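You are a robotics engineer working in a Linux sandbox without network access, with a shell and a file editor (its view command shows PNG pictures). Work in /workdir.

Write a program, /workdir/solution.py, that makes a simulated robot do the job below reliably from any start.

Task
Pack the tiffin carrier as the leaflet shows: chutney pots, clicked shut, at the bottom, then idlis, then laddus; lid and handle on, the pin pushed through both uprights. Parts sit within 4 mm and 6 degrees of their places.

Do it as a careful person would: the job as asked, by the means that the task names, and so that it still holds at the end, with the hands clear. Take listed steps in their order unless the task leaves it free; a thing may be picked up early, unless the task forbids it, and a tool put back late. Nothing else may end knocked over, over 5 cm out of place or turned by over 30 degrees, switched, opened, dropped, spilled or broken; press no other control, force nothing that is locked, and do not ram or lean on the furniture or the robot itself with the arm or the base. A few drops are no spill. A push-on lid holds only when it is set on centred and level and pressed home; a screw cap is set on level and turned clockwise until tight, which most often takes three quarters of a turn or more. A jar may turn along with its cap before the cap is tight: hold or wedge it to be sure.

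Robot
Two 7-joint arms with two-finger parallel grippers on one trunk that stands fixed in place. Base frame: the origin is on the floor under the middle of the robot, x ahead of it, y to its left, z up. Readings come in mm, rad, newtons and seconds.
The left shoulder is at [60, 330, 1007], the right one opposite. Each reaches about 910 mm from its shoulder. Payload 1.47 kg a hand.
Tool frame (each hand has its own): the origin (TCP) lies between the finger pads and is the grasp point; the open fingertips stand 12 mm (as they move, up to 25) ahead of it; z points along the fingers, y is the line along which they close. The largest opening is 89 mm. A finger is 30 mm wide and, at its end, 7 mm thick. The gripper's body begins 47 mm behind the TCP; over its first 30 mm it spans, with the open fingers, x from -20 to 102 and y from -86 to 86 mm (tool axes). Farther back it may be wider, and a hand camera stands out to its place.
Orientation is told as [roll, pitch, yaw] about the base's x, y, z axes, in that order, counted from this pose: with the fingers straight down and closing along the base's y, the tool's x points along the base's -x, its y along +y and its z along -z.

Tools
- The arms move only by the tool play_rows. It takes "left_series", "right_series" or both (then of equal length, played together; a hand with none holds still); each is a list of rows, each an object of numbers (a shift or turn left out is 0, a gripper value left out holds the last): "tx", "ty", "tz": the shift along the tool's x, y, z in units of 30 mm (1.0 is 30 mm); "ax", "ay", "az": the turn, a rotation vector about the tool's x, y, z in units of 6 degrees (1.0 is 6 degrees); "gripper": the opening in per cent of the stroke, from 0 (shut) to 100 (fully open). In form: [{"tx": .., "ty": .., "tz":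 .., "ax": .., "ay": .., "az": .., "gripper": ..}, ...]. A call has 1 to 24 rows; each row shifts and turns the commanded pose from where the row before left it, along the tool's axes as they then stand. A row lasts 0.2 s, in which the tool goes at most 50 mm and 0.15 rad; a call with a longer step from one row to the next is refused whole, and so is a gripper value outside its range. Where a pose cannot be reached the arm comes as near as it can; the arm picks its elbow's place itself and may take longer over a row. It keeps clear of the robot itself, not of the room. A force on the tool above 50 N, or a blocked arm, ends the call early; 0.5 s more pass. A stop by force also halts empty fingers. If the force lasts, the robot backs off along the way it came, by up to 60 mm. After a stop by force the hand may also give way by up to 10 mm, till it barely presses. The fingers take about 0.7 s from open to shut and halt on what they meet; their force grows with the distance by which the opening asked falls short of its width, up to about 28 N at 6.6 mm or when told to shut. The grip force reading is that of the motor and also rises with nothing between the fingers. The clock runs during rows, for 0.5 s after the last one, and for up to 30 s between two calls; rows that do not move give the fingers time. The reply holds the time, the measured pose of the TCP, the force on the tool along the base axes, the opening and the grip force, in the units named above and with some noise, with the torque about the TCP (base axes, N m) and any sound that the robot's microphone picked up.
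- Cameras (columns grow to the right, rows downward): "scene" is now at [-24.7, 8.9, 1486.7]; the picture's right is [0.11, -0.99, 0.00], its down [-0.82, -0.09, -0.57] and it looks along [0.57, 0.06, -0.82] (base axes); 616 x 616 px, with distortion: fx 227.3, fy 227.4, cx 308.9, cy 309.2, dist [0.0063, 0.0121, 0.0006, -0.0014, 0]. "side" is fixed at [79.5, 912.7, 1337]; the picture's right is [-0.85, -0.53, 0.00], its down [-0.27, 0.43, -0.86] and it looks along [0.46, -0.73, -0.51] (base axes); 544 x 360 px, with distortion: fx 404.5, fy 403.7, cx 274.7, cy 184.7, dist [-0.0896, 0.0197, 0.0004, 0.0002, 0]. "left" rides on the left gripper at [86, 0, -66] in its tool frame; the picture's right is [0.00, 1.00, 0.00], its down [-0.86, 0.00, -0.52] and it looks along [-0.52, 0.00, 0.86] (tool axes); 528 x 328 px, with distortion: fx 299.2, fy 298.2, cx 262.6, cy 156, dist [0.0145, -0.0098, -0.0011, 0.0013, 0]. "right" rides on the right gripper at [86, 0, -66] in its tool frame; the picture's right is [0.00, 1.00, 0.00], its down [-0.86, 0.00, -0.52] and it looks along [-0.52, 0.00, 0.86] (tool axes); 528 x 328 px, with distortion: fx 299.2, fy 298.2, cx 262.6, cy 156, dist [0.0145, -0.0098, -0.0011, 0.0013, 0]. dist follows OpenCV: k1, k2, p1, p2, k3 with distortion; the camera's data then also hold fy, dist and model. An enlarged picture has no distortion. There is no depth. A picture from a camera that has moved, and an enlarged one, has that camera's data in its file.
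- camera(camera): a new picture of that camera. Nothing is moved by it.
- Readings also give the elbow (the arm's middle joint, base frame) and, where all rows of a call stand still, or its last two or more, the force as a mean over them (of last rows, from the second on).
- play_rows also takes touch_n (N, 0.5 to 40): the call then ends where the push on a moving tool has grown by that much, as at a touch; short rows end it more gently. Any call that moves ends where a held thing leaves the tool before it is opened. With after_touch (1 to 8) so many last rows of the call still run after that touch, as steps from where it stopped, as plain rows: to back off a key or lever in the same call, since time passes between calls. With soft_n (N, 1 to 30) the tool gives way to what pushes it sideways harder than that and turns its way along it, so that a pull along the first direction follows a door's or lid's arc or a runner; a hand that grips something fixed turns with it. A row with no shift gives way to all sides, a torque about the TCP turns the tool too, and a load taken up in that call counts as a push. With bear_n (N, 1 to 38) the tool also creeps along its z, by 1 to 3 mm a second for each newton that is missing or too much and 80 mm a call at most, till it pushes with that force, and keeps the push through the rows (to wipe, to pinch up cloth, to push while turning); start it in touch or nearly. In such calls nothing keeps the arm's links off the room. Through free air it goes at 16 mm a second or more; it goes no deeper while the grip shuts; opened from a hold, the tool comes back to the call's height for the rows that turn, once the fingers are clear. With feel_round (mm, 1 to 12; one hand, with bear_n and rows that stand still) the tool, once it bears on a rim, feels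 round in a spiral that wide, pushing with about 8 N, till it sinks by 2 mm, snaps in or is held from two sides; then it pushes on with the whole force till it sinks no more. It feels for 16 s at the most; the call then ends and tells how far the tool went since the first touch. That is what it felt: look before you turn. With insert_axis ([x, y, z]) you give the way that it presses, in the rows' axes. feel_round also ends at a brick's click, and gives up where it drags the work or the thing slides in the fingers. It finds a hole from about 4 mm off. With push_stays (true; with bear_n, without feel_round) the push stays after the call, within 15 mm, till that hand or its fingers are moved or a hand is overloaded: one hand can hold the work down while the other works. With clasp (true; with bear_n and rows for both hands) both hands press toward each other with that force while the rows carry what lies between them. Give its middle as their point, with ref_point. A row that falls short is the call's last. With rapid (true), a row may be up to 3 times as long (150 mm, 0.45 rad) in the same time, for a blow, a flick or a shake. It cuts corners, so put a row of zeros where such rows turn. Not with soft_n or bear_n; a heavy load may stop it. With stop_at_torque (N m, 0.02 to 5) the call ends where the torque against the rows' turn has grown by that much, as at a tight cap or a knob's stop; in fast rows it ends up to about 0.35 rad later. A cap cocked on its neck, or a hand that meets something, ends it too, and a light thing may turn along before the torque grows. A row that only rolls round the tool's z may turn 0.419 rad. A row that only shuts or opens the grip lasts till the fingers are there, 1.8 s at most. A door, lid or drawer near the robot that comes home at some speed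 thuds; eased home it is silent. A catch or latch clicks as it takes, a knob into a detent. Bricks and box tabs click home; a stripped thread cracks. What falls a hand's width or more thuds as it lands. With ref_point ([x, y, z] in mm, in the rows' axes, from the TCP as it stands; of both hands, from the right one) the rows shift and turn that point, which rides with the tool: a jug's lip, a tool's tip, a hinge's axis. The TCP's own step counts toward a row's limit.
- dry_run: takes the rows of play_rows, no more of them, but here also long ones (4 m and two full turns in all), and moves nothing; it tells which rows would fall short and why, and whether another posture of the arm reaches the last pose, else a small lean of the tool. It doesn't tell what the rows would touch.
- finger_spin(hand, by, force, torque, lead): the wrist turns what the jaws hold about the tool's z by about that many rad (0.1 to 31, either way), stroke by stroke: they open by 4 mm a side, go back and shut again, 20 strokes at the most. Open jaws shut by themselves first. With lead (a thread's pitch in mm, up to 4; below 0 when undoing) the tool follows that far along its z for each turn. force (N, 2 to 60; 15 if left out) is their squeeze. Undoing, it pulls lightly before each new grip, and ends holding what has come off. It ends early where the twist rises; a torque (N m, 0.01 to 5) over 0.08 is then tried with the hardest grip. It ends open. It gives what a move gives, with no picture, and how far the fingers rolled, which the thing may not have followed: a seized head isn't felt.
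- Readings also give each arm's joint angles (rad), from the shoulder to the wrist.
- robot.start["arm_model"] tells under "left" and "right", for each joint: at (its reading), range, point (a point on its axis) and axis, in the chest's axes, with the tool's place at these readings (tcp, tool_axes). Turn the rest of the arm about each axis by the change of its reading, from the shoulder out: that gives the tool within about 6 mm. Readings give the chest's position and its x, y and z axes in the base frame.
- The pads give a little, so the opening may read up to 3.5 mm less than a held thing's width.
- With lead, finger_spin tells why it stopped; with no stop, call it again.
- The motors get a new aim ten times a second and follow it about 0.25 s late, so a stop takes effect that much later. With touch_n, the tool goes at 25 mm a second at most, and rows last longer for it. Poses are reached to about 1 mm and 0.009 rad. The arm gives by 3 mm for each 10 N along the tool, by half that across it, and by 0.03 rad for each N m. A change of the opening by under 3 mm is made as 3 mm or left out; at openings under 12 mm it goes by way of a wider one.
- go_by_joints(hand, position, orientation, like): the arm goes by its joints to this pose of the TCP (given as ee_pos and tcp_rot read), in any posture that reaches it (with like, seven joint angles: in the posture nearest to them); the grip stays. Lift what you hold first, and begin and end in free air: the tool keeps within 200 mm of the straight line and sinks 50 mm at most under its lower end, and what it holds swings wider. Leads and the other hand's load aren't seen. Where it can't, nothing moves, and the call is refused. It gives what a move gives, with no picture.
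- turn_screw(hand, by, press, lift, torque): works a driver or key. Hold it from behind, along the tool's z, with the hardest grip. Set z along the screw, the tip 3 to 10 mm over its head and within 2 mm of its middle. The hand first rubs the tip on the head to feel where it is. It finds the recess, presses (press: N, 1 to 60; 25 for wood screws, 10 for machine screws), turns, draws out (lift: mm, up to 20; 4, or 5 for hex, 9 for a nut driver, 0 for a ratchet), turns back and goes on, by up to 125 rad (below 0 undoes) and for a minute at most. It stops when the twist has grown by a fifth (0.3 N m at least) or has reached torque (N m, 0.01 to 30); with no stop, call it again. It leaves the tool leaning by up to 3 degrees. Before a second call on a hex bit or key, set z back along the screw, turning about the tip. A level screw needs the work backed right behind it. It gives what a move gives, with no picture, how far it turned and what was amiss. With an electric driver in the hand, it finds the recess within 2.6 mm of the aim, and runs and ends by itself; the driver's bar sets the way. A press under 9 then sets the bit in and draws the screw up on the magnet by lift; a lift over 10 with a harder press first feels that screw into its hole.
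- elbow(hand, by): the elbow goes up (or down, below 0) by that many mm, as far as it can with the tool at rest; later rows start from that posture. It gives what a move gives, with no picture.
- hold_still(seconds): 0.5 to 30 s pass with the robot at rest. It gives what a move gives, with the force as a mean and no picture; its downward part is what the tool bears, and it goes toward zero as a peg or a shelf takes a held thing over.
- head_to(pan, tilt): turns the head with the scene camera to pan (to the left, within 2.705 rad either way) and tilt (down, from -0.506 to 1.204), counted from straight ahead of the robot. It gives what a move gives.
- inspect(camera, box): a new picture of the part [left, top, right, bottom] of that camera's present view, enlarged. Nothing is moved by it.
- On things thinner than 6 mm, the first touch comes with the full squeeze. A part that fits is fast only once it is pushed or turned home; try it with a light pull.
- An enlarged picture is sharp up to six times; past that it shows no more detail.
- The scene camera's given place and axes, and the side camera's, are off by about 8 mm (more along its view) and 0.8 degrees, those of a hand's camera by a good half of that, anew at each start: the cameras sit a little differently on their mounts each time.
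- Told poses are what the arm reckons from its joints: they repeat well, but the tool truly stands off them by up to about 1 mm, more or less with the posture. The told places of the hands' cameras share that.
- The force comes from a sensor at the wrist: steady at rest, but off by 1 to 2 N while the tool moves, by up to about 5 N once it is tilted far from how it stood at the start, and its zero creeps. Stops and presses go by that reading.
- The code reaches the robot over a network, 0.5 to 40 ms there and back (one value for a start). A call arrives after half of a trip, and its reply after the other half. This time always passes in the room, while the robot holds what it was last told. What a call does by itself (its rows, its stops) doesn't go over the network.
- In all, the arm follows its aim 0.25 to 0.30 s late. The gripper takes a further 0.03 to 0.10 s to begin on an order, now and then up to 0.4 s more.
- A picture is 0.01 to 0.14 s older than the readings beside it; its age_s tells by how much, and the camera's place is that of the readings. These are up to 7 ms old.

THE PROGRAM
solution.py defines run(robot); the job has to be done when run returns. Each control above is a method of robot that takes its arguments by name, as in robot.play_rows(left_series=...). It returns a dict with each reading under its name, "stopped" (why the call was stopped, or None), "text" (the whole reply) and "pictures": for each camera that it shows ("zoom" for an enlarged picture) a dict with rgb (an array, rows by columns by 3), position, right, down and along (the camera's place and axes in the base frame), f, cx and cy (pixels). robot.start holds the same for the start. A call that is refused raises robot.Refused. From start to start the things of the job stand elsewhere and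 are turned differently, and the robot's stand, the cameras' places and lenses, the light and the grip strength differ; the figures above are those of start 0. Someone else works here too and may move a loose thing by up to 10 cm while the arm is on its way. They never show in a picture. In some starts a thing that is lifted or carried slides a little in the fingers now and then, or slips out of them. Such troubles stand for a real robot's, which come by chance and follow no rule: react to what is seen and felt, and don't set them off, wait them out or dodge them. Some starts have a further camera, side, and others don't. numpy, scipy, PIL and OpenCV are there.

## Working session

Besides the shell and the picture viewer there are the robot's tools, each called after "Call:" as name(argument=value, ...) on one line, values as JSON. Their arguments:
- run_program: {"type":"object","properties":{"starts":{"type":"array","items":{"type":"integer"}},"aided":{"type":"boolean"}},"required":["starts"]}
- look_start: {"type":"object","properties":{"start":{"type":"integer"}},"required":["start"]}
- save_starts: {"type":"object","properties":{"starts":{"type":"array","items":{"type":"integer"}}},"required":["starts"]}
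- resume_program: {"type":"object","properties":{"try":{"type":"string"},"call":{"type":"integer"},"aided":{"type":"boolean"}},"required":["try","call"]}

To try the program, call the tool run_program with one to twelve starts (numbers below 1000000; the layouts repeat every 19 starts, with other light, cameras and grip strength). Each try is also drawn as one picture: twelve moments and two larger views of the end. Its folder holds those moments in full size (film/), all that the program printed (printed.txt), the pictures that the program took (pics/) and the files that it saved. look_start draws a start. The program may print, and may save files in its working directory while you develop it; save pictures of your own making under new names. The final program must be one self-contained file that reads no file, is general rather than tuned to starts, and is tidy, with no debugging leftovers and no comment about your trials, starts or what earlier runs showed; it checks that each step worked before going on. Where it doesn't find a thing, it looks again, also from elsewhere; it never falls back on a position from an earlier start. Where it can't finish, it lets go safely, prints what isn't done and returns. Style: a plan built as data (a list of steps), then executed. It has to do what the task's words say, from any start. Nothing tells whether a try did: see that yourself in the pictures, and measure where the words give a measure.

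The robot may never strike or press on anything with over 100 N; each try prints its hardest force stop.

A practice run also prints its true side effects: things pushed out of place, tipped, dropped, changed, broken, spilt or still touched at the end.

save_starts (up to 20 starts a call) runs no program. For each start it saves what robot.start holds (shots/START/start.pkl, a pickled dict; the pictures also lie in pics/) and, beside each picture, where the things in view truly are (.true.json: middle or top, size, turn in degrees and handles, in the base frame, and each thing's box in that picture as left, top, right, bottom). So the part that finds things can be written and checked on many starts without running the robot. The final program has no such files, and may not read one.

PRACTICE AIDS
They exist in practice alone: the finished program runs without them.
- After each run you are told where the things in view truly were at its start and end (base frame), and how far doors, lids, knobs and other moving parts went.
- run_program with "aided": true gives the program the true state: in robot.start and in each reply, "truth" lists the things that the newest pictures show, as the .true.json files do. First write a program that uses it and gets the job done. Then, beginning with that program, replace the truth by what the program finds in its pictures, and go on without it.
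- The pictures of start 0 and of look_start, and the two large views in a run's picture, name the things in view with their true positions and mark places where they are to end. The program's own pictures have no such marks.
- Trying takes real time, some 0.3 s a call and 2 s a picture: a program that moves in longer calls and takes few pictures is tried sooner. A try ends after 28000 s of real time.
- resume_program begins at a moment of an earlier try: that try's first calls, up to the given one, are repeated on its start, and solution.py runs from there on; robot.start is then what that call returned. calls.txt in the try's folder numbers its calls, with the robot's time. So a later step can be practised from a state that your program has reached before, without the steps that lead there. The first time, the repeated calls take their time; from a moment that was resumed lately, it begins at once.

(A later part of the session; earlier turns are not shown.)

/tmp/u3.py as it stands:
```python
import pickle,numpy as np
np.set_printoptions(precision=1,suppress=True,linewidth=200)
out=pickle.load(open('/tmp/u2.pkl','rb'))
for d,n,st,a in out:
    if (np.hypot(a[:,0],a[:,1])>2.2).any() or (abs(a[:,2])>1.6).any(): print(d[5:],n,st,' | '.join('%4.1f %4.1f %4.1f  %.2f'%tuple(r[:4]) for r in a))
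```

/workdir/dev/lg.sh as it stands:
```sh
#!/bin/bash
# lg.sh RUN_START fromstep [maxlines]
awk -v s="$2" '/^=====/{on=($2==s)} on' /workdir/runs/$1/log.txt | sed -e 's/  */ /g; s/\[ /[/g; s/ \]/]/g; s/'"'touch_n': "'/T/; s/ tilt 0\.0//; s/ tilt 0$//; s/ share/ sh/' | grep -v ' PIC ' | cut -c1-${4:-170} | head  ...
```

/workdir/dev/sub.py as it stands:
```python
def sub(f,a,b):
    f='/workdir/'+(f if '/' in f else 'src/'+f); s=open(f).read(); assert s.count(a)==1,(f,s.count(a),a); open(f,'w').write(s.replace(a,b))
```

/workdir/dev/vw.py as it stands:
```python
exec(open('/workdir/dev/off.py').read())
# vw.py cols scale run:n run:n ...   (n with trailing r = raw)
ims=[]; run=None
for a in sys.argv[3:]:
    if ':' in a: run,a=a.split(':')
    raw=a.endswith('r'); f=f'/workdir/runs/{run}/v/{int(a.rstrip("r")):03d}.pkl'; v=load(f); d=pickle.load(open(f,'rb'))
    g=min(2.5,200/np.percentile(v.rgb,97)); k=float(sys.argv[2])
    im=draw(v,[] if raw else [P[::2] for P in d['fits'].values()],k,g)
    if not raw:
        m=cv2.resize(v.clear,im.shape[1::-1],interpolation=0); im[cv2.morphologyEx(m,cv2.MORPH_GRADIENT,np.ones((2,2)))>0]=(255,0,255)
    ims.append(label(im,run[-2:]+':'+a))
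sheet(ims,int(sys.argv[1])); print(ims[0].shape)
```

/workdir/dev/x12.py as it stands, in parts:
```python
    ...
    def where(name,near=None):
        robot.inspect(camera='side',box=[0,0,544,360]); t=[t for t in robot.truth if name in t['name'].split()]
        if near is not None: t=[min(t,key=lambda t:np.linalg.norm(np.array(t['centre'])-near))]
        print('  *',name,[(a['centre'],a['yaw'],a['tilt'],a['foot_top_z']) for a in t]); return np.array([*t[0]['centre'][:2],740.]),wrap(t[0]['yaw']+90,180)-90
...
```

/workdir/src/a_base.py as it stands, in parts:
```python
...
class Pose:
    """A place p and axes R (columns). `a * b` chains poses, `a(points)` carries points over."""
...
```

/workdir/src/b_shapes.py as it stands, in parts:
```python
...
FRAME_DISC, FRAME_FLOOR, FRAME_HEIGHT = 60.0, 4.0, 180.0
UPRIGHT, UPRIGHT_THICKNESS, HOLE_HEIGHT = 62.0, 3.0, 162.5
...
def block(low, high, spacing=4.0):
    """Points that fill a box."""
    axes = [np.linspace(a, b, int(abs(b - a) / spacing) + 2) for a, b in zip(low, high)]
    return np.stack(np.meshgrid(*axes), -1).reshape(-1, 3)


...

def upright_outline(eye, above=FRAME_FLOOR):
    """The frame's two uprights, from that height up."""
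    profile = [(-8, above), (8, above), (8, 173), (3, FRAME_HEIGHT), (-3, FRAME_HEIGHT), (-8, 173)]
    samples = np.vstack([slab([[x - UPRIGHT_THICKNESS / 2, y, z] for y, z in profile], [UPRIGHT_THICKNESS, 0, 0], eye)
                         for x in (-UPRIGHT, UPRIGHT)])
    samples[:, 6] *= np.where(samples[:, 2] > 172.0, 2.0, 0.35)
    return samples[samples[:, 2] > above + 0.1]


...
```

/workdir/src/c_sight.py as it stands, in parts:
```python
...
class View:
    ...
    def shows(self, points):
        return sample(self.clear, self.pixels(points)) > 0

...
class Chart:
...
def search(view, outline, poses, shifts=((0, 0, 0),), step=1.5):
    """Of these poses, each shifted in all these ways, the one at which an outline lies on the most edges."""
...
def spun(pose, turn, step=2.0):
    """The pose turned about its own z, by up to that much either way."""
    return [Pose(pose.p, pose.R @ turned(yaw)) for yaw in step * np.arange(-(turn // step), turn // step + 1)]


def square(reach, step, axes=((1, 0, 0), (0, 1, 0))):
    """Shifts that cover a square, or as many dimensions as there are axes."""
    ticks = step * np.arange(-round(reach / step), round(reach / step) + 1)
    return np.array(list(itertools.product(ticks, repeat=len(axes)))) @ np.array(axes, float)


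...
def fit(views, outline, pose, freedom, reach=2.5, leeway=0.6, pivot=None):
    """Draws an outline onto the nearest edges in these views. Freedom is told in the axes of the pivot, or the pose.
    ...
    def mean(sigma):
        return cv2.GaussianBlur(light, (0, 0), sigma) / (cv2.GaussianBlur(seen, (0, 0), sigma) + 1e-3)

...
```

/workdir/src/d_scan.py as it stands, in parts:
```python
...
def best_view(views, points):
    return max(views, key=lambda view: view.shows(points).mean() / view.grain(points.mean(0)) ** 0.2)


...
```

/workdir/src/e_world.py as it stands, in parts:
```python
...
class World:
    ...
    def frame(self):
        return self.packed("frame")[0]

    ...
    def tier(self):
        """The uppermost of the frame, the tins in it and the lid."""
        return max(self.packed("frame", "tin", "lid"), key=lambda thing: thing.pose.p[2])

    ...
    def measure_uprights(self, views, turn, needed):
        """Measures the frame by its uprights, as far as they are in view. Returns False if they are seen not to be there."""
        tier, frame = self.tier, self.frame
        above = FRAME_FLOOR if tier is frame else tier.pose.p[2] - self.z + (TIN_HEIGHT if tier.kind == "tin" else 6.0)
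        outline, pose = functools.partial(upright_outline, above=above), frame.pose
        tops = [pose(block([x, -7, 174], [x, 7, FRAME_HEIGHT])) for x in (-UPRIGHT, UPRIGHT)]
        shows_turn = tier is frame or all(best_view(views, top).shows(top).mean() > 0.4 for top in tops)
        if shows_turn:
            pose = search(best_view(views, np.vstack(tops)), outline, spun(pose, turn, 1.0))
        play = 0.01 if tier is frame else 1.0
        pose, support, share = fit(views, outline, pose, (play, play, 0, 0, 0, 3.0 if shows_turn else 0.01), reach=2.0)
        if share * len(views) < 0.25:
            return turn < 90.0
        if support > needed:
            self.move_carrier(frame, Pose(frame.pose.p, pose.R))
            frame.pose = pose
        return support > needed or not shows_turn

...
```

```bash
cd /workdir; sed -i 's#/tmp/u2.pkl#/tmp/u4.pkl#; s/for d,n,st,a in out:/for d,n,st,a in [(d,n,st,a[:3]) for d,n,st,a in out]:/; s/np.hypot(a\[:,0\],a\[:,1\])>2.2/np.hypot(a[1:,0],a[1:,1])>2.0/; s/abs(a\[:,2\])>1.6/abs(a[1:,2])>1.4/' /tmp/u3.py; python3 /tmp/u3.py; dev/lg.sh 042_start70 5 40 | grep -v "hold \[" | cut -c1-140; python3 dev/vw.py 2 1.5 042_start70:170 150 | tail -1
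```

```text
042_start58 694 15 -0.4 -0.8  0.3  0.77 |  1.9 -1.4  1.9  0.50 | -0.1 -0.8  0.3  0.82
042_start58 697 15 -0.8 -0.4  0.7  0.68 |  1.9 -1.2  2.0  0.42 |  0.3 -1.0  0.4  0.47
042_start61 185 6 -1.9  1.0 -0.2  0.59 | -1.9  0.9 -0.2  0.59 | -2.0  0.9 -0.3  0.60
042_start62 202 6  0.6  0.4 -0.9  0.58 |  0.8  0.4 -0.8  0.59 |  2.9  2.4  0.2  0.40
042_start62 426 14  1.0  1.8  0.2  0.42 |  0.9  1.8  0.3  0.41 |  0.9  1.8  0.3  0.41
042_start68 107 3 -1.5 -1.4 -1.6  0.58 | -1.4 -1.4 -1.5  0.58 | -1.4 -1.4 -1.5  0.58
042_start70 170 5 -0.1 -3.7  0.1  0.16 | -1.2 -1.0 -0.9  0.51 |  0.2 -2.2  0.8  0.31
042_start70 494 15 -0.6  0.3 -1.0  0.58 |  0.0 -0.1 -1.1  0.55 |  1.7  1.8 -1.2  0.54
===== 5 pack pot 3 try 0 call 142 t 218.7 cpu 30
 plan pot [566.6 279.5 740.4] ('left', array([180., -12., 0.]), array([-120.2, -12. , 0.]), np.float64(8.5)) 3.0 s
143 play l 12 t 224.9 [572.7 279. 960.5] [179.7 -11.9 0.3] F [0.3 0.7 0.1] w 60.5 0.1 E203,322,1267 
144 play l 6 t 226.6 [573.1 279.2 831.4] [-179.8 -11.9 0.3] F [-0.3 0.7 0.1] w 60.5 0.1 E237,321,1245 
 fit pot [569. 280. 740.4] yaw 0.0 d [-0.7 -0.1 0.] sup 0.78 sh 1.00 ERR pot [1. -0. 0.4] -30
147 play l 10 {T4.0} t 231.0 [574.7 279.3 776.7] [-179.7 -12.1 -0.2] F [0.2 0.9 -0.1] w 60.5 0.1 E261,318,1226 
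 short -0.2
148 play l 2 t 232.8 [574.8 279.3 776.9] [-179.7 -12. -0.2] F [0.2 0.9 0.1] w 0.0 20.4 E261,318,1226 
!!! TROUBLE the fingers did not close on the pot
===== 5 pack pot 3 try 1 call 148 t 232.8 cpu 33
149 play l 2 t 233.9 [574.8 279.3 776.9] [-179.7 -12. -0.2] F [0.2 0.8 0.1] w 5.9 0.0 E261,318,1226 
150 play l 4 t 235.3 [574.8 279.4 806.5] [-179.7 -12. -0.2] F [0.1 1. 0.2] w 5.9 0.1 E248,319,1237 
151 play l 6 t 237.1 [575. 280.4 961.1] [-179.7 -12. -0.2] F [0.1 0.6 0.4] w 5.9 0.2 E206,320,1266 
152 play l 11 t 239.8 [380.8 342.6 1199.8] [-120.2 -0.2 0.3] F [0.6 0.4 0.6] w 5.9 0.1 E-12,322,1296 
153 play l 1 t 240.6 [379.7 340. 1200.1] [-120.3 0.2 -0.1] F [0.8 0.6 0.2] w 5.9 0.0 E-13,321,1295 
 fit rim [652.8 93.3 744.4] yaw 90.0 d [-0.1 0.6 0.] sup 0.81 sh 0.33 ERR tin [-1.2 0.3 0.4] -0
 fit upright [652.9 93.6 740.4] yaw -90.0 d [0.5 -0.6 0.] sup 0.62 sh 0.33 ERR frame [-1.1 -0.4 0.4] 0
 plan pot [519.9 216.4 740.4] ('left', array([60., 12., 0.]), array([60., 12., 0.]), np.float64(8.9)) 2.6 s
157 play l 24 t 254.3 [510.3 232. 981.3] [75.9 11. 0.2] F [0. 1.3 0.5] w 59.5 0.0 E106,326,1301 
158 play l 3 t 255.5 [522.9 221.8 961.1] [59.7 12. 0.1] F [0.1 1.2 0.] w 59.5 0.0 E135,314,1294 
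159 play l 6 t 257.2 [521.6 222.7 831.3] [59.8 12.1 0.1] F [0. 0.9 0.1] w 59.5 0.2 E182,296,1276 
 fit pot [521.2 216.7 740.4] yaw 0.0 d [0.2 -0.2 0.] sup 0.68 sh 1.00 ERR pot [-0.8 -0.3 0.4] -31
162 play l 10 {T4.0} t 261.6 [523.5 222.1 776.4] [60.3 12. 0.1] F [0.4 1.4 0.2] w 59.5 0.1 E212,287,1259 
 short -0.5
163 play l 2 t 263.0 [523.6 222.1 776.7] [60.3 12. 0.1] F [0.4 1.1 0.3] w 44.1 27.9 E212,287,1259 
164 play l 5 t 264.6 [523.3 221.9 832.1] [60.3 12. 0.1] F [0. 1.2 -0.3] w 44.1 28.1 E182,296,1275 
165 play l 6 t 266.3 [523.9 222.7 970.7] [60.3 12. 0.] F [0.1 1. 0.] w 44.1 27.6 E133,316,1295 
166 play l 7 t 268.3 [641.1 71.8 969.8] [60.3 12. 0.] F [-0.1 0.8 0.3] w 44.1 27.8 E259,245,1210 
 held pot moved [-0.1 -0. 0.] turn [-0. 0. 0.] sure 0.60 ERR pot [-0.3 -1.1 1.] -30 tilt 0 WAS pot [-0.3 -1. 1.] -30
 fit rim [653.6 89.9 744.4] yaw 90.2 d [-0.2 -0.4 0.] sup 0.59 sh 0.68 ERR tin [-0.4 -3.1 0.4] 0
 fit upright [653.9 90.3 740.4] yaw -89.9 d [0.1 0.1 0.] sup 0.16 sh 0.64 ERR frame [-0.1 -3.7 0.4] 0
 fit upright [653.9 90.3 740.4] yaw -89.9 d [0.1 0.1 0.] sup 0.16 sh 0.64 ERR frame [-0.1 -3.7 0.4] 0
!!! TROUBLE the carrier is not where it was
===== 5 pack pot 3 try 2 call 170 t 270.6 cpu 43
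171 play l 7 t 273.0 [524. 223. 969.9] [60.3 12. 0.1] F [-0.4 1.2 -0.4] w 44.1 28.0 E134,314,1295 
172 play l 6 t 274.8 [524.8 221.6 831.3] [60.3 12. 0.] F [-0.2 1.5 -0.2] w 44.1 27.8 E184,293,1275 Traceback (most recent call last):
  File "/workdir/dev/vw.py", line 6, in <module>
    raw=a.endswith('r'); f=f'/workdir/runs/{run}/v/{int(a.rstrip("r")):03d}.pkl'; v=load(f); d=pickle.load(open(f,'rb'))
                                                                                    ~~~~^^^
  File "<string>", line 4, in load
FileNotFoundError: [Errno 2] No such file or directory: '/workdir/runs/042_start70/v/150.pkl'
```

```bash
cd /workdir; python3 dev/vw.py 2 1.6 042_start70:170 170r 042_start62:202 042_start70:494| tail -1
```

```text
(525, 845, 3)
```

View /tmp/a.png

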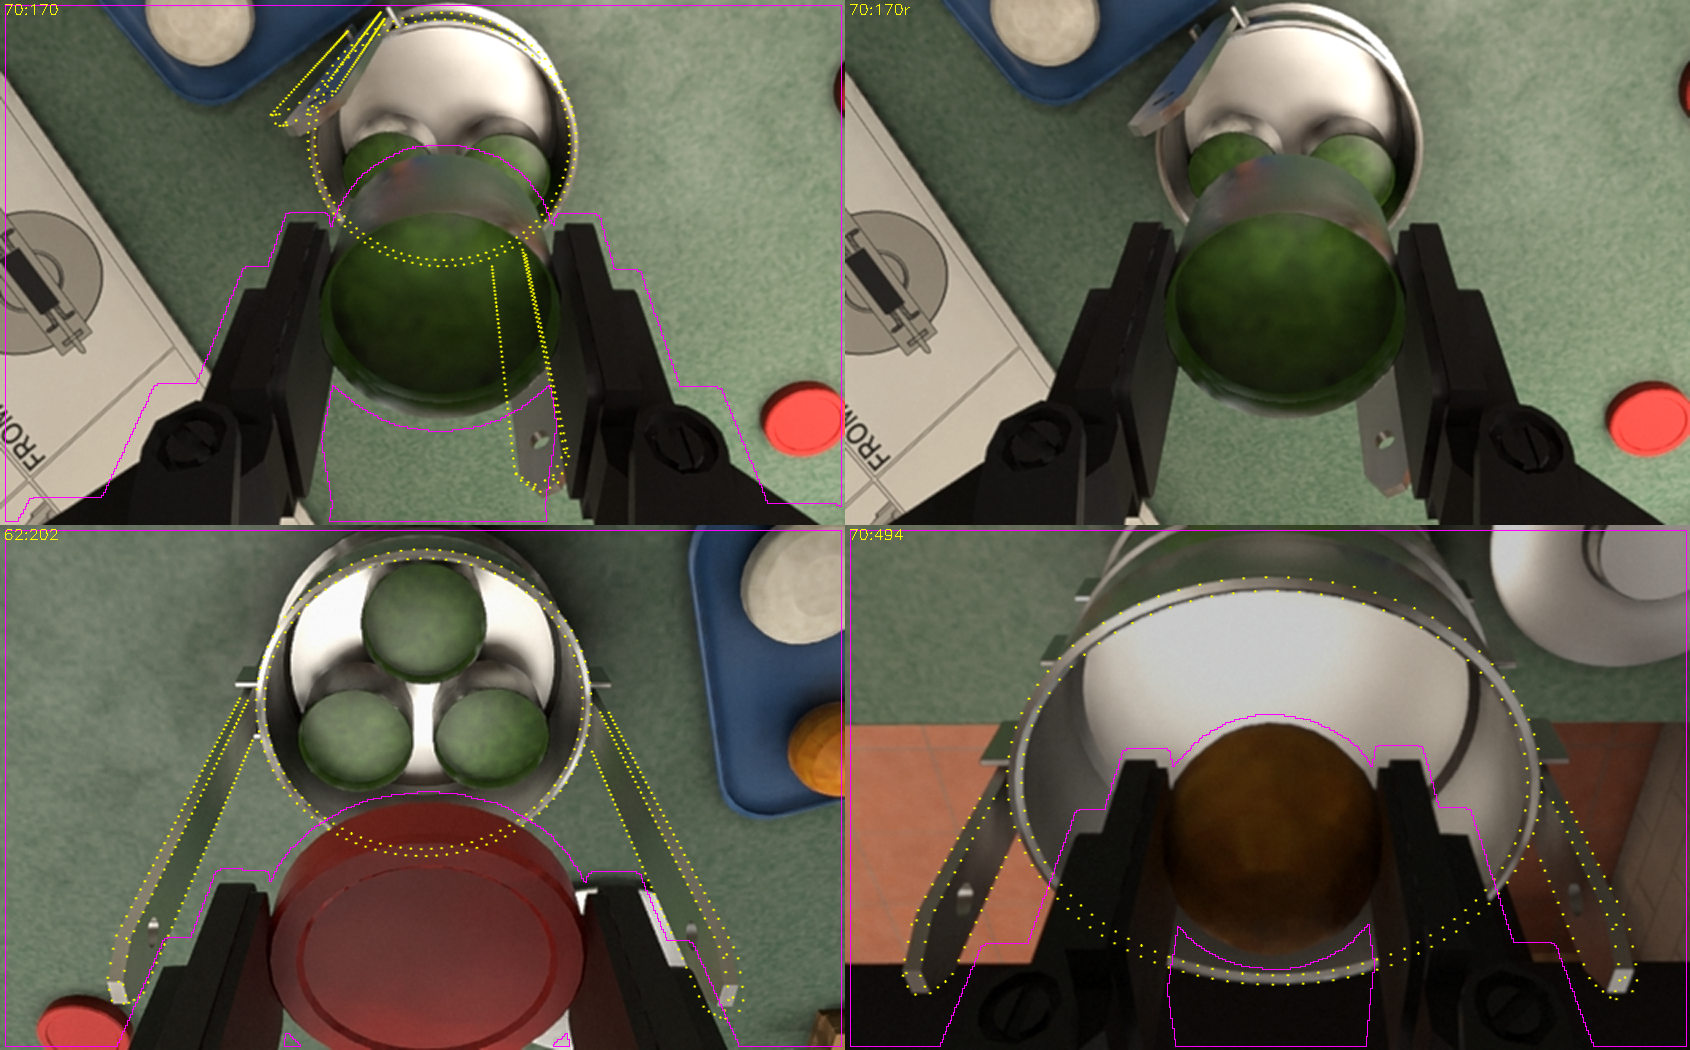

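```bash
cd /workdir; python3 - <<'E'
exec(open('dev/sub.py').read())
sub('src/b_shapes.py','''def upright_outline(eye, above=FRAME_FLOOR):
    """The frame's two uprights, from that height up."""''','''def upright_outline(eye, above=FRAME_FLOOR, crest=2.0):
    """The frame's two uprights, from that height up; crest is the weight of their flat tops."""''')
sub('src/b_shapes.py','''np.where(samples[:, 2] > 172.0, 2.0, 0.35)''','''np.select([samples[:, 2] > FRAME_HEIGHT - 0.1, samples[:, 2] > 172.0], [crest, 2.0], 0.35)''')
sub('src/e_world.py','''        outline, pose = functools.partial(upright_outline, above=above), frame.pose
        tops = [pose(block([x, -7, 174], [x, 7, FRAME_HEIGHT])) for x in (-UPRIGHT, UPRIGHT)]
        shows_turn = tier is frame or all(best_view(views, top).shows(top).mean() > 0.4 for top in tops)
        if shows_turn:
            pose = search(best_view(views, np.vstack(tops)), outline, spun(pose, turn, 1.0))
        play = 0.01 if tier is frame else 1.0
        pose, support, share = fit(views, outline, pose, (play, play, 0, 0, 0, 3.0 if shows_turn else 0.01), reach=2.0)
''','''        outline, pose = functools.partial(upright_outline, above=above, crest=4.5), frame.pose
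        tops = [pose(block([x, -7, 174], [x, 7, FRAME_HEIGHT])) for x in (-UPRIGHT, UPRIGHT)]
        shows_turn = tier is frame or all(best_view(views, top).shows(top).mean() > 0.4 for top in tops)
        play = np.array([1.0, 0.35]) * (0.01 if tier is frame else 1.0)          # of the frame round its tier
        if shows_turn:
            turns = spun(Pose([*tier.pose.p[:2], self.z], pose.R), turn, 0.8)
            pose = search(best_view(views, np.vstack(tops)), outline, turns, square(2.0, 1.0, (play * pose.R[:, :2]).T), 1.0)
        pose, support, share = fit(views, outline, pose, (*play, 0, 0, 0, 3.0 if shows_turn else 0.01), reach=1.3)
''')
E
dev/lg.sh 042_start58 19 200 170 | grep -v "hold \[" | grep -v " play [lr] [0-9]* t [^']*$" | cut -c1-150
```

```text
===== 19 put the handle on try 0 call 818 t 1329.1 cpu 183
 plan handle [568.3 -283.4 739.7] ('right', array([105.6, 0. , 0.]), array([-88., 0., 0.]), np.float64(1.9)) 0.0 s
 fit lid [475.5 143.5 874.7] yaw 2.5 d [-0. 0.6 0.] sup 0.31 sh 1.00 ERR lid [-1.5 -3.5 0.7] -81 tilt 3
 fit upright [474.1 143.7 739.7] yaw -90.5 d [-0.1 -0.3 0.] sup 0.28 sh 1.00 ERR frame [-3.9 -4.3 -0.3] -2
 fit upright [474.1 143.7 739.7] yaw -90.5 d [-0.1 -0.3 0.] sup 0.28 sh 1.00 ERR frame [-3.9 -4.3 -0.3] -2
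!!! TROUBLE the carrier is not where it was
===== 19 put the handle on try 1 call 822 t 1336.9 cpu 183
 fit lid [480.7 146.1 874.7] yaw 2.5 d [0.3 0.8 0.] sup 0.55 sh 0.50 ERR lid [3.7 -0.9 0.7] -81 tilt 3
 fit upright [478.2 145.9 739.7] yaw -87.5 d [-1.1 -0.8 0.] sup 0.56 sh 0.50 ERR frame [0.2 -2.1 -0.3] 1
 plan handle [568.2 -283.4 739.7] ('right', array([-74.4, 0. , 0.]), array([92.5, 0. , 0.]), np.float64(1.9)) 0.0 s
 fit lid [477.9 146.8 874.7] yaw 3.0 d [0.2 0.2 0.] sup 0.70 sh 1.00 ERR lid [0.9 -0.2 0.7] -81 tilt 3
 fit upright [475.5 146.3 739.7] yaw -89.9 d [0.1 -0.2 0.] sup 0.44 sh 1.00 ERR frame [-2.5 -1.7 -0.3] -2
 fit handle [567.5 -283.7 739.7] yaw 105.8 d [-0.7 1.3 0.] sup 0.71 sh 0.95 ERR handle [-0.5 -1.7 -0.3] -0
836 play r 10 {T4.0} t 1367.1 [567.4 -283.8 799.7] [-74.4 0.1 -0.1] F [0.3 -0.3 0.] w 38.1 0.1 E223,-400,1245 
 short 0.0
839 play r 6 t 1371.5 [566.7 -283.2 981.7] [-74.3 0.1 0.] F [-0.1 -0.5 -0.6] w 0.0 22.8 E152,-361,1288 ['heard: thud', 'stopped in row 6 the held thin
!!! TROUBLE the right hand was stopped on its way: stopped in row 6 (right hand): the held thing left the tool; the commanded pose is now the measured
===== 19 put the handle on try 2 call 839 t 1371.5 cpu 188
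 fit lid [480.7 146. 874.7] yaw 0.6 d [1. 0.5 0.] sup 0.55 sh 0.50 ERR lid [3.7 -1. 0.7] -83 tilt 3
 fit upright [478.2 145.8 739.7] yaw -87.5 d [-0.1 0.1 0.] sup 0.56 sh 0.50 ERR frame [0.2 -2.2 -0.3] 0
 plan handle [566.2 -282. 739.7] ('right', array([100.7, 0. , 10.]), array([-87.5, 0. , 10.]), np.float64(2.0)) 0.0 s
845 go_b r 0 {'hand': 'right', 'position': [379.7, -340.1, 1224.5], 'orientation': [0.0, 0.002, -2.093], 'like': [0.037841698466871077, -0.38741692499
 fit lid [476.2 143.4 874.7] yaw 3.0 d [0. 0.3 0.] sup 0.33 sh 1.00 ERR lid [-0.8 -3.6 0.7] -81 tilt 3
 fit upright [473.7 143.4 739.7] yaw -91.2 d [0. 0.3 0.] sup 0.21 sh 1.00 ERR frame [-4.3 -4.6 -0.3] -3
 fit upright [473.4 144.3 739.7] yaw -96.8 d [-0.3 1.2 0.] sup 0.22 sh 1.00 ERR frame [-4.6 -3.7 -0.3] -9
!!! TROUBLE the carrier is not where it was
===== 19 put the handle on try 3 call 848 t 1388.2 cpu 193
 fit lid [480.7 146.1 874.7] yaw 3.0 d [0.3 0.9 0.] sup 0.54 sh 0.50 ERR lid [3.7 -0.9 0.7] -81 tilt 3
 fit upright [478.3 145.9 739.7] yaw -87.5 d [0.1 0.1 0.] sup 0.56 sh 0.50 ERR frame [0.3 -2.1 -0.3] 1
 plan handle [566. -281.9 739.7] ('right', array([-79.4, 10. , -0.]), array([-87.5, 10. , 0.]), np.float64(2.1)) 0.0 s
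 fit lid [475.9 144. 874.7] yaw 3.0 d [-0.3 0.4 0.] sup 0.40 sh 1.00 ERR lid [-1.1 -3. 0.7] -81 tilt 3
 fit upright [474.2 143.8 739.7] yaw -86.7 d [0.7 0. 0.] sup 0.30 sh 1.00 ERR frame [-3.8 -4.2 -0.3] 1
 fit upright [473.7 144.1 739.7] yaw -109.9 d [0.2 0.3 0.] sup 0.29 sh 1.00 ERR frame [-4.3 -3.9 -0.3] -22
!!! TROUBLE the carrier is not where it was
===== 19 put the handle on try 4 call 856 t 1402.1 cpu 198
 fit lid [480.7 146. 874.7] yaw 3.0 d [0.6 0.9 0.] sup 0.53 sh 0.50 ERR lid [3.7 -1. 0.7] -81 tilt 3
 fit upright [478.1 145.8 739.7] yaw -87.5 d [-0.2 -0.1 0.] sup 0.56 sh 0.50 ERR frame [0.1 -2.2 -0.3] 0
 plan handle [566.1 -282. 739.7] ('right', array([100.7, 10. , 10.]), array([-87.5, 10. , 10.]), np.float64(2.2)) 0.0 s
 fit lid [476.3 143.4 874.7] yaw 2.9 d [0.1 0.4 0.] sup 0.41 sh 0.96 ERR lid [-0.7 -3.6 0.7] -81 tilt 3
 fit upright [473.3 143.1 739.7] yaw -90.8 d [-0.4 -0. 0.] sup 0.35 sh 1.00 ERR frame [-4.7 -4.9 -0.3] -3
 fit handle [565.1 -281.1 739.7] yaw 101.0 d [0.5 -0.7 0.] sup 0.66 sh 1.00 ERR handle [-0.9 -0.1 -0.3] 0
868 play r 10 {T4.0} t 1428.2 [565.9 -279.1 799.3] [100.9 10.2 10.] F [0.1 -0.8 -0.2] w 38.1 0.1 E235,-287,1243 
 short -0.1
 held handle moved [0.3 0.4 0.] turn [0. 0.9 -0.9] sure 0.49 ERR handle [0.2 -1.7 -0.] 1 tilt 0 WAS handle [-0.2 -1.4 -0.] 2
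 fit lid [476. 143.2 874.7] yaw -0.3 d [-0.3 -0.1 0.] sup 0.47 sh 0.47 ERR lid [-1. -3.8 0.7] -84 tilt 3
 fit upright [473. 143.1 739.7] yaw -90.8 d [0. 0. 0.] sup 0.00 sh 0.00 ERR frame [-5. -4.9 -0.3] -3
879 play r 12 {T4.0} t 1444.2 [471.1 142.8 979.6] [-89.7 9.9 10.2] F [-0.3 -0.4 -1.] w 17.6 27.9 E182,-240,1262 ['stopped in row 4 ']
 short 26.1
882 play r 12 {T4.0} t 1446.9 [471.3 140.9 980.7] [-90.3 8.8 9.7] F [0.2 -0.5 -1.9] w 17.6 28.1 E185,-238,1261 ['stopped in row 3 ']
 short 27.2
885 play r 12 {T4.0} t 1449.7 [471. 144.1 979.6] [-89.7 9.4 10.1] F [0. 0.2 -2.2] w 17.6 28.3 E185,-238,1261 ['stopped in row 3 ']
 short 26.1
888 play r 12 {T4.0} t 1452.4 [472.2 142.9 980.] [-90.3 9.3 9.6] F [0. -0.3 -1.7] w 17.6 27.6 E186,-237,1260 ['stopped in row 3 ']
 short 26.5
891 play r 12 {T4.0} t 1455.2 [469.5 142.4 979.8] [-89.8 9.4 10.1] F [0.5 -0.2 -1.4] w 17.6 28.0 E182,-239,1263 ['stopped in row 3 ']
 short 26.3
 held handle moved [-0.3 -0.1 -0.] turn [-0. 0.4 -0.2] sure 0.48 ERR handle [0.7 -2.1 -0.3] 1 tilt 0 WAS handle [0.9 -2.3 -0.3] 1
 fit lid [478.2 146.5 874.7] yaw -0.3 d [-0.3 0.3 0.] sup 0.66 sh 0.47 ERR lid [0.2 -1.5 -0.3] -85
 fit upright [475.2 146.3 739.7] yaw -90.8 d [0. 0. 0.] sup 0.00 sh 0.00 ERR frame [-2.8 -1.7 -0.3] -3
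899 play r 12 {T4.0} t 1461.2 [473.3 146. 977.9] [-89.8 8.8 10.1] F [0.9 -0.6 -2.1] w 17.6 28.4 E187,-234,1258 ['stopped in row 3 ']
 short 24.3
902 play r 12 {T4.0} t 1463.9 [473.7 145.1 980.6] [-89.8 8.8 9.6] F [0.3 0. -2.] w 17.6 27.9 E188,-235,1258 ['stopped in row 3 ']
 short 27.0
905 play r 12 {T4.0} t 1466.7 [473.1 147.3 977.3] [-89.8 8.8 10.1] F [0.6 -0.9 -1.8] w 17.6 27.7 E187,-234,1257 ['stopped in row 3 ']
 short 23.7
908 play r 12 {T4.0} t 1469.6 [474.7 145.9 975.7] [-89.6 9. 9.7] F [0.5 -0.3 -2.2] w 17.6 28.3 E190,-235,1257 ['stopped in row 4 ']
 short 22.1
911 play r 11 {T4.0} t 1472.3 [471.7 146.6 976.7] [-90. 8.6 10.2] F [0.3 0.6 -1.2] w 17.6 28.0 E187,-234,1257 ['stopped in row 3 ']
 short 23.1
!!! TROUBLE the handle does not go down into its place
===== 19 put the handle on try 5 call 912 t 1473.0 cpu 203
916 play r 12 {T4.0} t 1485.2 [567. -280.6 801.8] [102.3 8.9 9.9] F [0.6 -0.8 -1.8] w 17.6 27.8 E234,-287,1245 ['stopped in row 10 ']
 short 2.2
 fit lid [479.2 146.4 874.7] yaw -0.3 d [0.3 -0.1 0.] sup 0.65 sh 0.50 ERR lid [1.2 -1.6 -0.3] -85
 fit upright [474.9 145.4 739.7] yaw -90.2 d [-1.2 -0.8 0.] sup 0.56 sh 0.50 ERR frame [-3.1 -2.6 -0.3] -2
 plan handle [567. -283.6 739.7] ('right', array([100.6, -10. , 0.]), array([89.8, -10. , 0.]), np.float64(2.4)) 0.0 s
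 fit lid [478.9 147.6 874.7] yaw 0.3 d [0.2 0.1 0.] sup 0.87 sh 0.94 ERR lid [0.9 -0.4 -0.3] -85
 fit upright [474.8 146.1 739.7] yaw -90.5 d [0.2 -0.4 0.] sup 0.42 sh 0.87 ERR frame [-3.2 -1.9 -0.3] -3
 fit handle [566.1 -281. 739.7] yaw 100.9 d [-1. 0.9 0.] sup 0.71 sh 0.81 ERR handle [-0.9 1. -0.3] -0
931 play r 10 {T4.0} t 1512.6 [565.7 -282.9 799.9] [100.9 -9.9 0.1] F [0.3 -0.7 0.1] w 37.6 0.1 E219,-322,1259 
 short 0.4
 held handle moved [-0.8 -0.2 0.] turn [0. 1. 0.1] sure 0.62 ERR handle [0.5 -0.6 -0.4] -0 tilt 0 WAS handle [0.2 0.2 -0.4] -0
 fit lid [478.8 147.7 874.7] yaw -0.1 d [-0. -0.4 0.] sup 0.83 sh 0.43 ERR lid [0.8 -0.3 -0.3] -85
 fit upright [474.8 146.2 739.7] yaw -90.5 d [0. 0. 0.] sup 0.00 sh 0.00 ERR frame [-3.2 -1.8 -0.3] -3
941 play r 12 {T4.0} t 1525.8 [475.5 144.7 976.8] [89.5 -10.7 -0.3] F [0.7 -0.4 -1.8] w 17.6 28.4 E191,-216,1249 ['stopped in row 4 ']
 short 22.8
944 play r 11 {T4.0} t 1528.5 [474.9 144.8 976.] [89.4 -10.7 0.2] F [0.4 -0.4 -1.9] w 17.6 28.0 E191,-217,1248 ['stopped in row 3 ']
 short 22.0
947 play r 11 {T4.0} t 1531.1 [474.5 143.3 980.] [89.4 -10.7 0.2] F [0.5 -0.5 -1.9] w 17.6 28.1 E191,-218,1250 ['stopped in row 2 ']
 short 26.0
950 play r 12 {T4.0} t 1533.9 [472.4 144.4 979.3] [89.5 -10.8 0.1] F [1.3 0.1 -2.] w 17.6 27.5 E190,-217,1250 ['stopped in row 3 ']
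 short 25.3
953 play r 12 {T4.0} t 1536.6 [476.3 143.8 980.1] [88.9 -11.1 0.3] F [0.2 -0.7 -1.1] w 17.6 28.1 E191,-218,1249 ['stopped in row 3 ']
 short 26.1
 held handle moved [-1. -0.7 0.] turn [-0. 1.1 0.2] sure 0.58 ERR handle [0.8 0.1 -0.8] -0 tilt 1 WAS handle [0.2 1.1 -0.8] -0 tilt 1
 fit lid [478.2 147.5 874.7] yaw -0.1 d [-0.1 -0.1 0.] sup 0.85 sh 0.42 ERR lid [0.2 -0.5 -0.3] -84
 fit upright [474.1 146.1 739.7] yaw -90.5 d [0. 0. 0.] sup 0.00 sh 0.00 ERR frame [-2.9 -0.9 -0.3] -2
961 play r 12 {T4.0} t 1542.8 [473.7 143.9 974.8] [89.4 -11.7 -0.1] F [0.2 -0.5 -2.1] w 17.6 27.9 E188,-220,1252 ['stopped in row 4 ']
 short 20.9
964 play r 11 {T4.0} t 1547.3 [473.2 145.2 954.2] [89.2 -11.9 0.1] F [1.1 -0.3 0.1] w 17.6 27.6 E191,-218,1249 ['stopped in row 11 ']
 short 0.3
 fit lid [477.8 146.5 874.7] yaw -0.1 d [-0.3 -0. 0.] sup 0.69 sh 0.67 ERR lid [0.8 -0.5 -0.3] -82
 fit upright [475.3 146. 739.7] yaw -90.5 d [1.5 0.9 0.] sup 0.90 sh 0.11 ERR frame [-0.7 -0. -0.3] -1
 fit handle [475.6 147.2 893.7] yaw 89.9 d [0.3 -0.7 0.] sup 0.57 sh 1.00 ERR handle [0.6 0.2 -0.3] 1
```

```bash
cd /workdir; dev/lg.sh 042_start58 18 200 190 | grep -v "hold \[" | tail -22 | cut -c1-170; for f in runs/04[12]*/log.txt; do awk -v f=$f '/^=====/{st=$2} (st==18||st==14||st==10||st==2||st==19) && /short/{s[st]=s[st]" "$2} /CHECK put/{t[st]=$0} END{printf "%s", substr(f,6,11); n=split("2 10 14 18 19",K," "); for(i=1;i<=n;i++){k=K[i]; x=t[k]; sub(/.*tilt/,"t",x); printf " |%s %s", s[k], x}; print ""}' $f; done | cut -c1-200
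```

```text
800 play l 1 t 1309.1 [475.1 148.3 920.8] [47.1 0.9 -0.2] F [-0.1 0.4 -0.6] w 47.5 28.0 E108,309,1300 
801 play l 1 t 1309.9 [477.3 146.4 920.6] [46.7 0.9 -0.1] F [0.2 0.8 -0.6] w 47.5 27.8 E110,309,1299 
802 play l 8 {T4.0} t 1311.4 [477. 146.4 912.2] [46.7 0.9 -0.3] F [-0.5 0.7 0.7] w 47.5 28.4 E113,307,1299 ['stopped in row 5 ']
 short 3.1
803 play l 1 t 1312.2 [478.1 146.6 918.3] [46.7 0.9 -0.1] F [0.1 0.3 -0.6] w 47.5 28.3 E112,307,1298 
804 play l 4 t 1313.5 [477.4 147.6 967.4] [46.7 0.9 0.5] F [0. 0.4 -0.6] w 47.5 27.8 E98,311,1302 
 held lid moved [-1.3 -0.1 0.1] turn [-0. 4.9 0.] sure 0.60 ERR lid [0.4 -0.9 7.8] -82 tilt 6 WAS lid [1.3 0.1 7.7] -82 tilt 6
 fit rim [477.2 146.5 831.7] yaw 92.0 d [0.5 -0.3 0.] sup 0.71 sh 0.21 ERR tin [-1.8 -2.5 -0.3] -0
 fit upright [476.6 144.9 739.7] yaw -88.1 d [0.1 -0.7 0.] sup 0.22 sh 0.49 ERR frame [-1.4 -3.1 -0.3] -0
809 play l 4 t 1317.1 [476. 144.3 967.2] [46.7 -4. 0.1] F [0.3 0.2 -0.7] w 47.5 27.3 E89,311,1303 
810 play l 14 {T4.0} t 1320.5 [476.1 144.9 912.6] [46.7 -4. 0.1] F [0.1 0.3 -0.4] w 47.5 27.6 E109,306,1299 ['stopped in row 10 ']
 short 3.5
811 play l 1 t 1321.2 [475.7 144.7 919.5] [46.7 -4. 0.1] F [0. 0.2 -0.5] w 47.5 27.5 E105,308,1300 
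812 play l 1 t 1322.0 [476.8 146.1 919.7] [47.3 -4.4 -0.3] F [0.3 0.2 -0.6] w 47.5 27.3 E103,307,1301 
813 play l 8 {T4.0} t 1323.6 [476.7 145.9 911.6] [47.3 -4.5 -0.2] F [0.7 0.3 0.7] w 47.5 28.2 E107,307,1299 ['stopped in row 6 ']
 short 2.5
814 play l 2 t 1324.8 [476.4 145.9 911.5] [47. -4.3 -0.1] F [0.2 0.2 0.4] w 63.6 0.0 E108,307,1300 
815 play l 5 t 1326.3 [476.4 145.8 967.1] [47. -4.3 -0.1] F [0.1 0.3 0.3] w 63.6 0.0 E88,311,1303 
816 play l 6 t 1328.1 [480.9 153. 1023.8] [59.8 20. 0.1] F [0.1 0.1 0.4] w 88.4 0.1 E109,318,1299 
 fit lid [478.6 146.4 874.7] yaw 2.4 d [0.1 -0. 0.] sup 0.49 sh 1.00 ERR lid [1.6 -0.6 0.7] -82 tilt 3
 fit upright [477.3 147. 739.7] yaw -88.0 d [0.2 1.9 0.] sup 0.48 sh 1.00 ERR frame [-0.7 -1. -0.3] 0
 CHECK put the lid on seen [0.6 1.3 0.] TRUE [1. -1. -1.] yaw -8.0 tilt 3 
041_start41 | -0.5 -0.0 t 0  | -0.4 1.0 t 0  | -0.4 0.3 t 0  | 0.6 0.2 t 0  | -0.6 0.7 t 0 
041_start46 | -0.3 0.7 t 0  | 0.6 0.8 t 0  | 0.2 81.2 80.0 77.6 78.2 77.5 1.3 t 0  | -0.5 0.2 t 0  | 0.5 0.1 t 0 
041_start48 | 0.7 0.0 t 0  | 0.7 0.0 t 0  | 0.5 0.2 t 0  | -0.3 -0.3 t 0  | -0.2 0.0 t 0 
041_start52 | 0.2 0.1 t 0  | -0.2 0.4 t 0  | 0.4 -0.6 -0.0 -0.1 t 0  | -0.4 0.1 t 0  | 0.3 0.5 t 0 
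041_start53 | 0.1 0.4 t 0  | 0.1 0.5 t 0  | 0.7 0.9 t 0  | 0.1 -0.2 t 0  | -0.7 0.2 t 0 
041_start54 | 24.3 -0.3 -0.1 t 0  | 0.2 0.1 t 0  | 0.7 0.3 t 0  | 0.3 -0.1 t 0  | -0.3 0.2 t 0 
042_start55 | 0.5 0.6 t 0  | 0.3 0.3 t 0  | 0.3 0.2 t 0  | 0.3 -0.2 0.3 0.0 t 0  | -0.4 0.4 t 0 
042_start56 | 0.1 0.5 t 0  | -0.0 -0.0 t 0  | 1.0 0.6 t 0  | -0.5 0.0 t 0  | 1.2 0.5 t 0 
042_start57 |  |  |  |  | 
042_start58 | -0.2 0.2 t 0  | 0.5 0.4 t 0  | 0.3 0.4 t 0  | -0.2 33.3 7.9 3.9 5.5 3.1 3.5 2.5 t 3  | 0.0 -0.1 26.1 27.2 26.1 26.5 26.3 24.3 27.0 23.7 22.1 23.1 2.2 0.4 22.8 22.0 26.0 25.3 26.1 20.9 0.
042_start59 | 0.3 0.1 t 0  | 0.4 0.6 t 0  | -0.4 0.4 t 0  | -0.1 -0.1 t 0  | -0.6 1.0 t 0 
042_start61 | 0.4 0.4 t 0  | 0.2 0.5 t 0  | 0.2 0.3 t 0  | -0.6 0.1 t 0  | 0.0 0.4 t 0 
042_start62 | 0.3 0.7 t 0  | -0.5 -0.5 t 0  | -0.6 0.9 t 0  | -0.2 0.4 t 0  | 0.2 0.2 t 0 
042_start63 | 0.2 -2.1 t 0  | 0.2 -2.0 t 0  | -0.3 -0.2 t 0  | 0.9  | 
042_start64 | 1.0 0.4 t 0  | 0.2 0.3 t 0  | -0.4 0.0 t 0  | -0.1 -0.2 t 0  | 0.2 0.3 t 0 
042_start66 | -0.3 0.1 t 0  | -0.4 0.7 t 0  | 24.1 -0.2 -0.0 t 0  | -0.4 -0.1 t 0  | 0.7 0.6 t 0 
042_start68 | 0.5 0.0 t 0  | 0.1 0.2 t 0  | 0.1 -2.0 t 0  | 0.9 0.1 t 0  | 0.0 -0.1 t 0 
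042_start70 | -0.0 0.2 t 0  | -0.0 0.5 t 0  | -0.0 0.6 t 0  | 0.6 0.0 t 0  | -0.1 0.2 t 0 
```

```bash
cd /workdir; dev/lg.sh 042_start58 18 200 190 | grep -v "hold \[" | head -32 | cut -c1-170; ls runs/042_start58/v | awk -F. '$1>=765 && $1<820' | tr '\n' ' '
```

```text
===== 18 put the lid on try 0 call 770 t 1269.5 cpu 181
 plan lid [505.3 7.7 739.7] ('left', array([45., 0., 0.]), array([46.5, 0. , 0.]), np.float64(1.6)) 0.8 s
771 play r 16 t 1274.3 [377.6 -339.6 1199.7] [-120.2 0.2 0.2] F [-0.1 -0.2 0.1] w 88.9 0.1 E-15,-351,1294 
772 play r 1 t 1275.1 [380.1 -339.6 1199.8] [-120.2 -0.1 -0.2] F [0.6 -0.1 0.3] w 88.9 0.0 E-12,-350,1295 
773 play l 12 t 1278.0 [478.8 151.3 981.4] [46.6 0.1 0.3] F [0. 0.1 0.5] w 60.1 0.2 E92,313,1301 
 fit rim [480. 152.9 831.7] yaw 91.6 d [-0. 0.1 0.] sup 0.72 sh 1.00 ERR tin [0. -1.1 -0.3] 1
 fit upright [479.3 152. 739.7] yaw -88.1 d [-0. 0.7 0.] sup 0.58 sh 0.81 ERR frame [0.3 0. -0.3] 1
776 play l 6 t 1281.0 [505.5 7.5 956.6] [44.8 0.1 0.] F [-0.1 0. 0.1] w 64.0 0.1 E177,269,1274 
777 play l 6 t 1282.7 [505.1 8.2 829.] [44.9 0.2 0.] F [-0.2 0.2 0.3] w 64.0 0.0 E215,254,1250 
 fit lid [505.6 8.9 739.7] yaw 0.0 d [-0.2 -0.4 0.] sup 0.74 sh 1.00 ERR lid [0.6 -0.1 -0.3] -84
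780 play l 10 {T4.0} t 1287.0 [505.4 9.1 773.9] [44.9 0.2 0.] F [-0.1 0.3 0.3] w 63.6 0.2 E236,245,1230 
 short -0.2
781 play l 2 t 1288.4 [505.5 9. 774.1] [44.9 0.2 0.] F [0. 0.1 0.4] w 47.5 27.6 E236,245,1230 
782 play l 5 t 1290.0 [505.8 9.6 829.1] [44.9 0.2 0.] F [0. 0. -0.6] w 47.5 27.6 E215,255,1249 
783 play l 6 t 1291.7 [505.3 9. 967.4] [44.9 0.2 0.] F [0. 0. -0.8] w 47.5 27.4 E176,272,1275 
784 play l 6 t 1293.5 [478.6 151.8 967.1] [47.1 0.1 -0.1] F [0. 0.1 -0.7] w 47.5 27.4 E93,312,1301 
 held lid moved [0.2 -0.1 0.] turn [-0. -0.6 -0.] sure 0.50 ERR lid [1.2 0.5 -0.6] -84 tilt 0 WAS lid [1. 0.5 -0.6] -84
 fit rim [477.2 148.3 831.7] yaw 92.0 d [0.2 -0.1 0.] sup 0.70 sh 0.29 ERR tin [-2.8 -5.7 -0.3] 1
 fit upright [476.9 149.2 739.7] yaw -88.1 d [0.4 1.8 0.] sup 0.28 sh 0.50 ERR frame [-2.1 -2.8 -0.3] 1
789 play l 1 t 1296.5 [475.8 147. 966.5] [47. 0.4 0.2] F [0. 0.1 -0.5] w 47.5 27.7 E94,311,1302 
790 play l 14 {T4.0} t 1298.5 [476. 147.2 942.4] [47.1 0.9 -0.4] F [0. 0.2 -0.4] w 47.5 28.7 E101,310,1301 ['stopped in row 5 ']
 short 33.3
791 play l 1 t 1299.2 [476.3 147.2 948.6] [47.1 0.6 -0.1] F [-0.1 0.2 -0.6] w 47.5 27.9 E100,311,1300 
792 play l 1 t 1300.0 [477.8 149.1 948.2] [46.6 1. 0.3] F [0.1 0.3 -0.5] w 47.5 28.8 E101,310,1301 
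793 play l 12 {T4.0} t 1302.2 [477.5 150.2 917.] [46.6 0.7 0.1] F [-0.3 0.6 -0.5] w 47.5 27.8 E111,309,1299 ['stopped in row 6 ']
 short 7.9
794 play l 1 t 1303.0 [477.5 150.2 922.2] [46.6 0.6 0.2] F [-0.1 2.6 -1.3] w 47.5 27.8 E110,309,1300 
795 play l 1 t 1303.8 [476. 146.4 922.8] [46.7 0.5 0.1] F [0.7 3.5 -1.1] w 47.5 28.1 E108,308,1299 
796 play l 8 {T4.0} t 1305.4 [475.9 146.3 913.] [46.6 0.6 0.1] F [-0.5 1.7 0.] w 47.5 28.1 E112,307,1299 ['stopped in row 5 ']
 short 3.9
797 play l 1 t 1306.1 [475.5 145.8 918.3] [46.6 0.6 0.2] F [-0.4 3. -1.4] w 47.5 27.8 E111,308,1299 
798 play l 1 t 1307.0 [474.9 147.5 918.9] [47.1 0.9 -0.1] F [0. 0.3 -0.4] w 47.5 27.8 E108,308,1299 
770.pkl 775.pkl 779.pkl 786.pkl 788.pkl 806.pkl 808.pkl 818.pkl 
```

```bash
cd /workdir; python3 dev/vw.py 2 1.6 042_start58:788 788r 808 818| tail -1
```

```text
(525, 845, 3)
```

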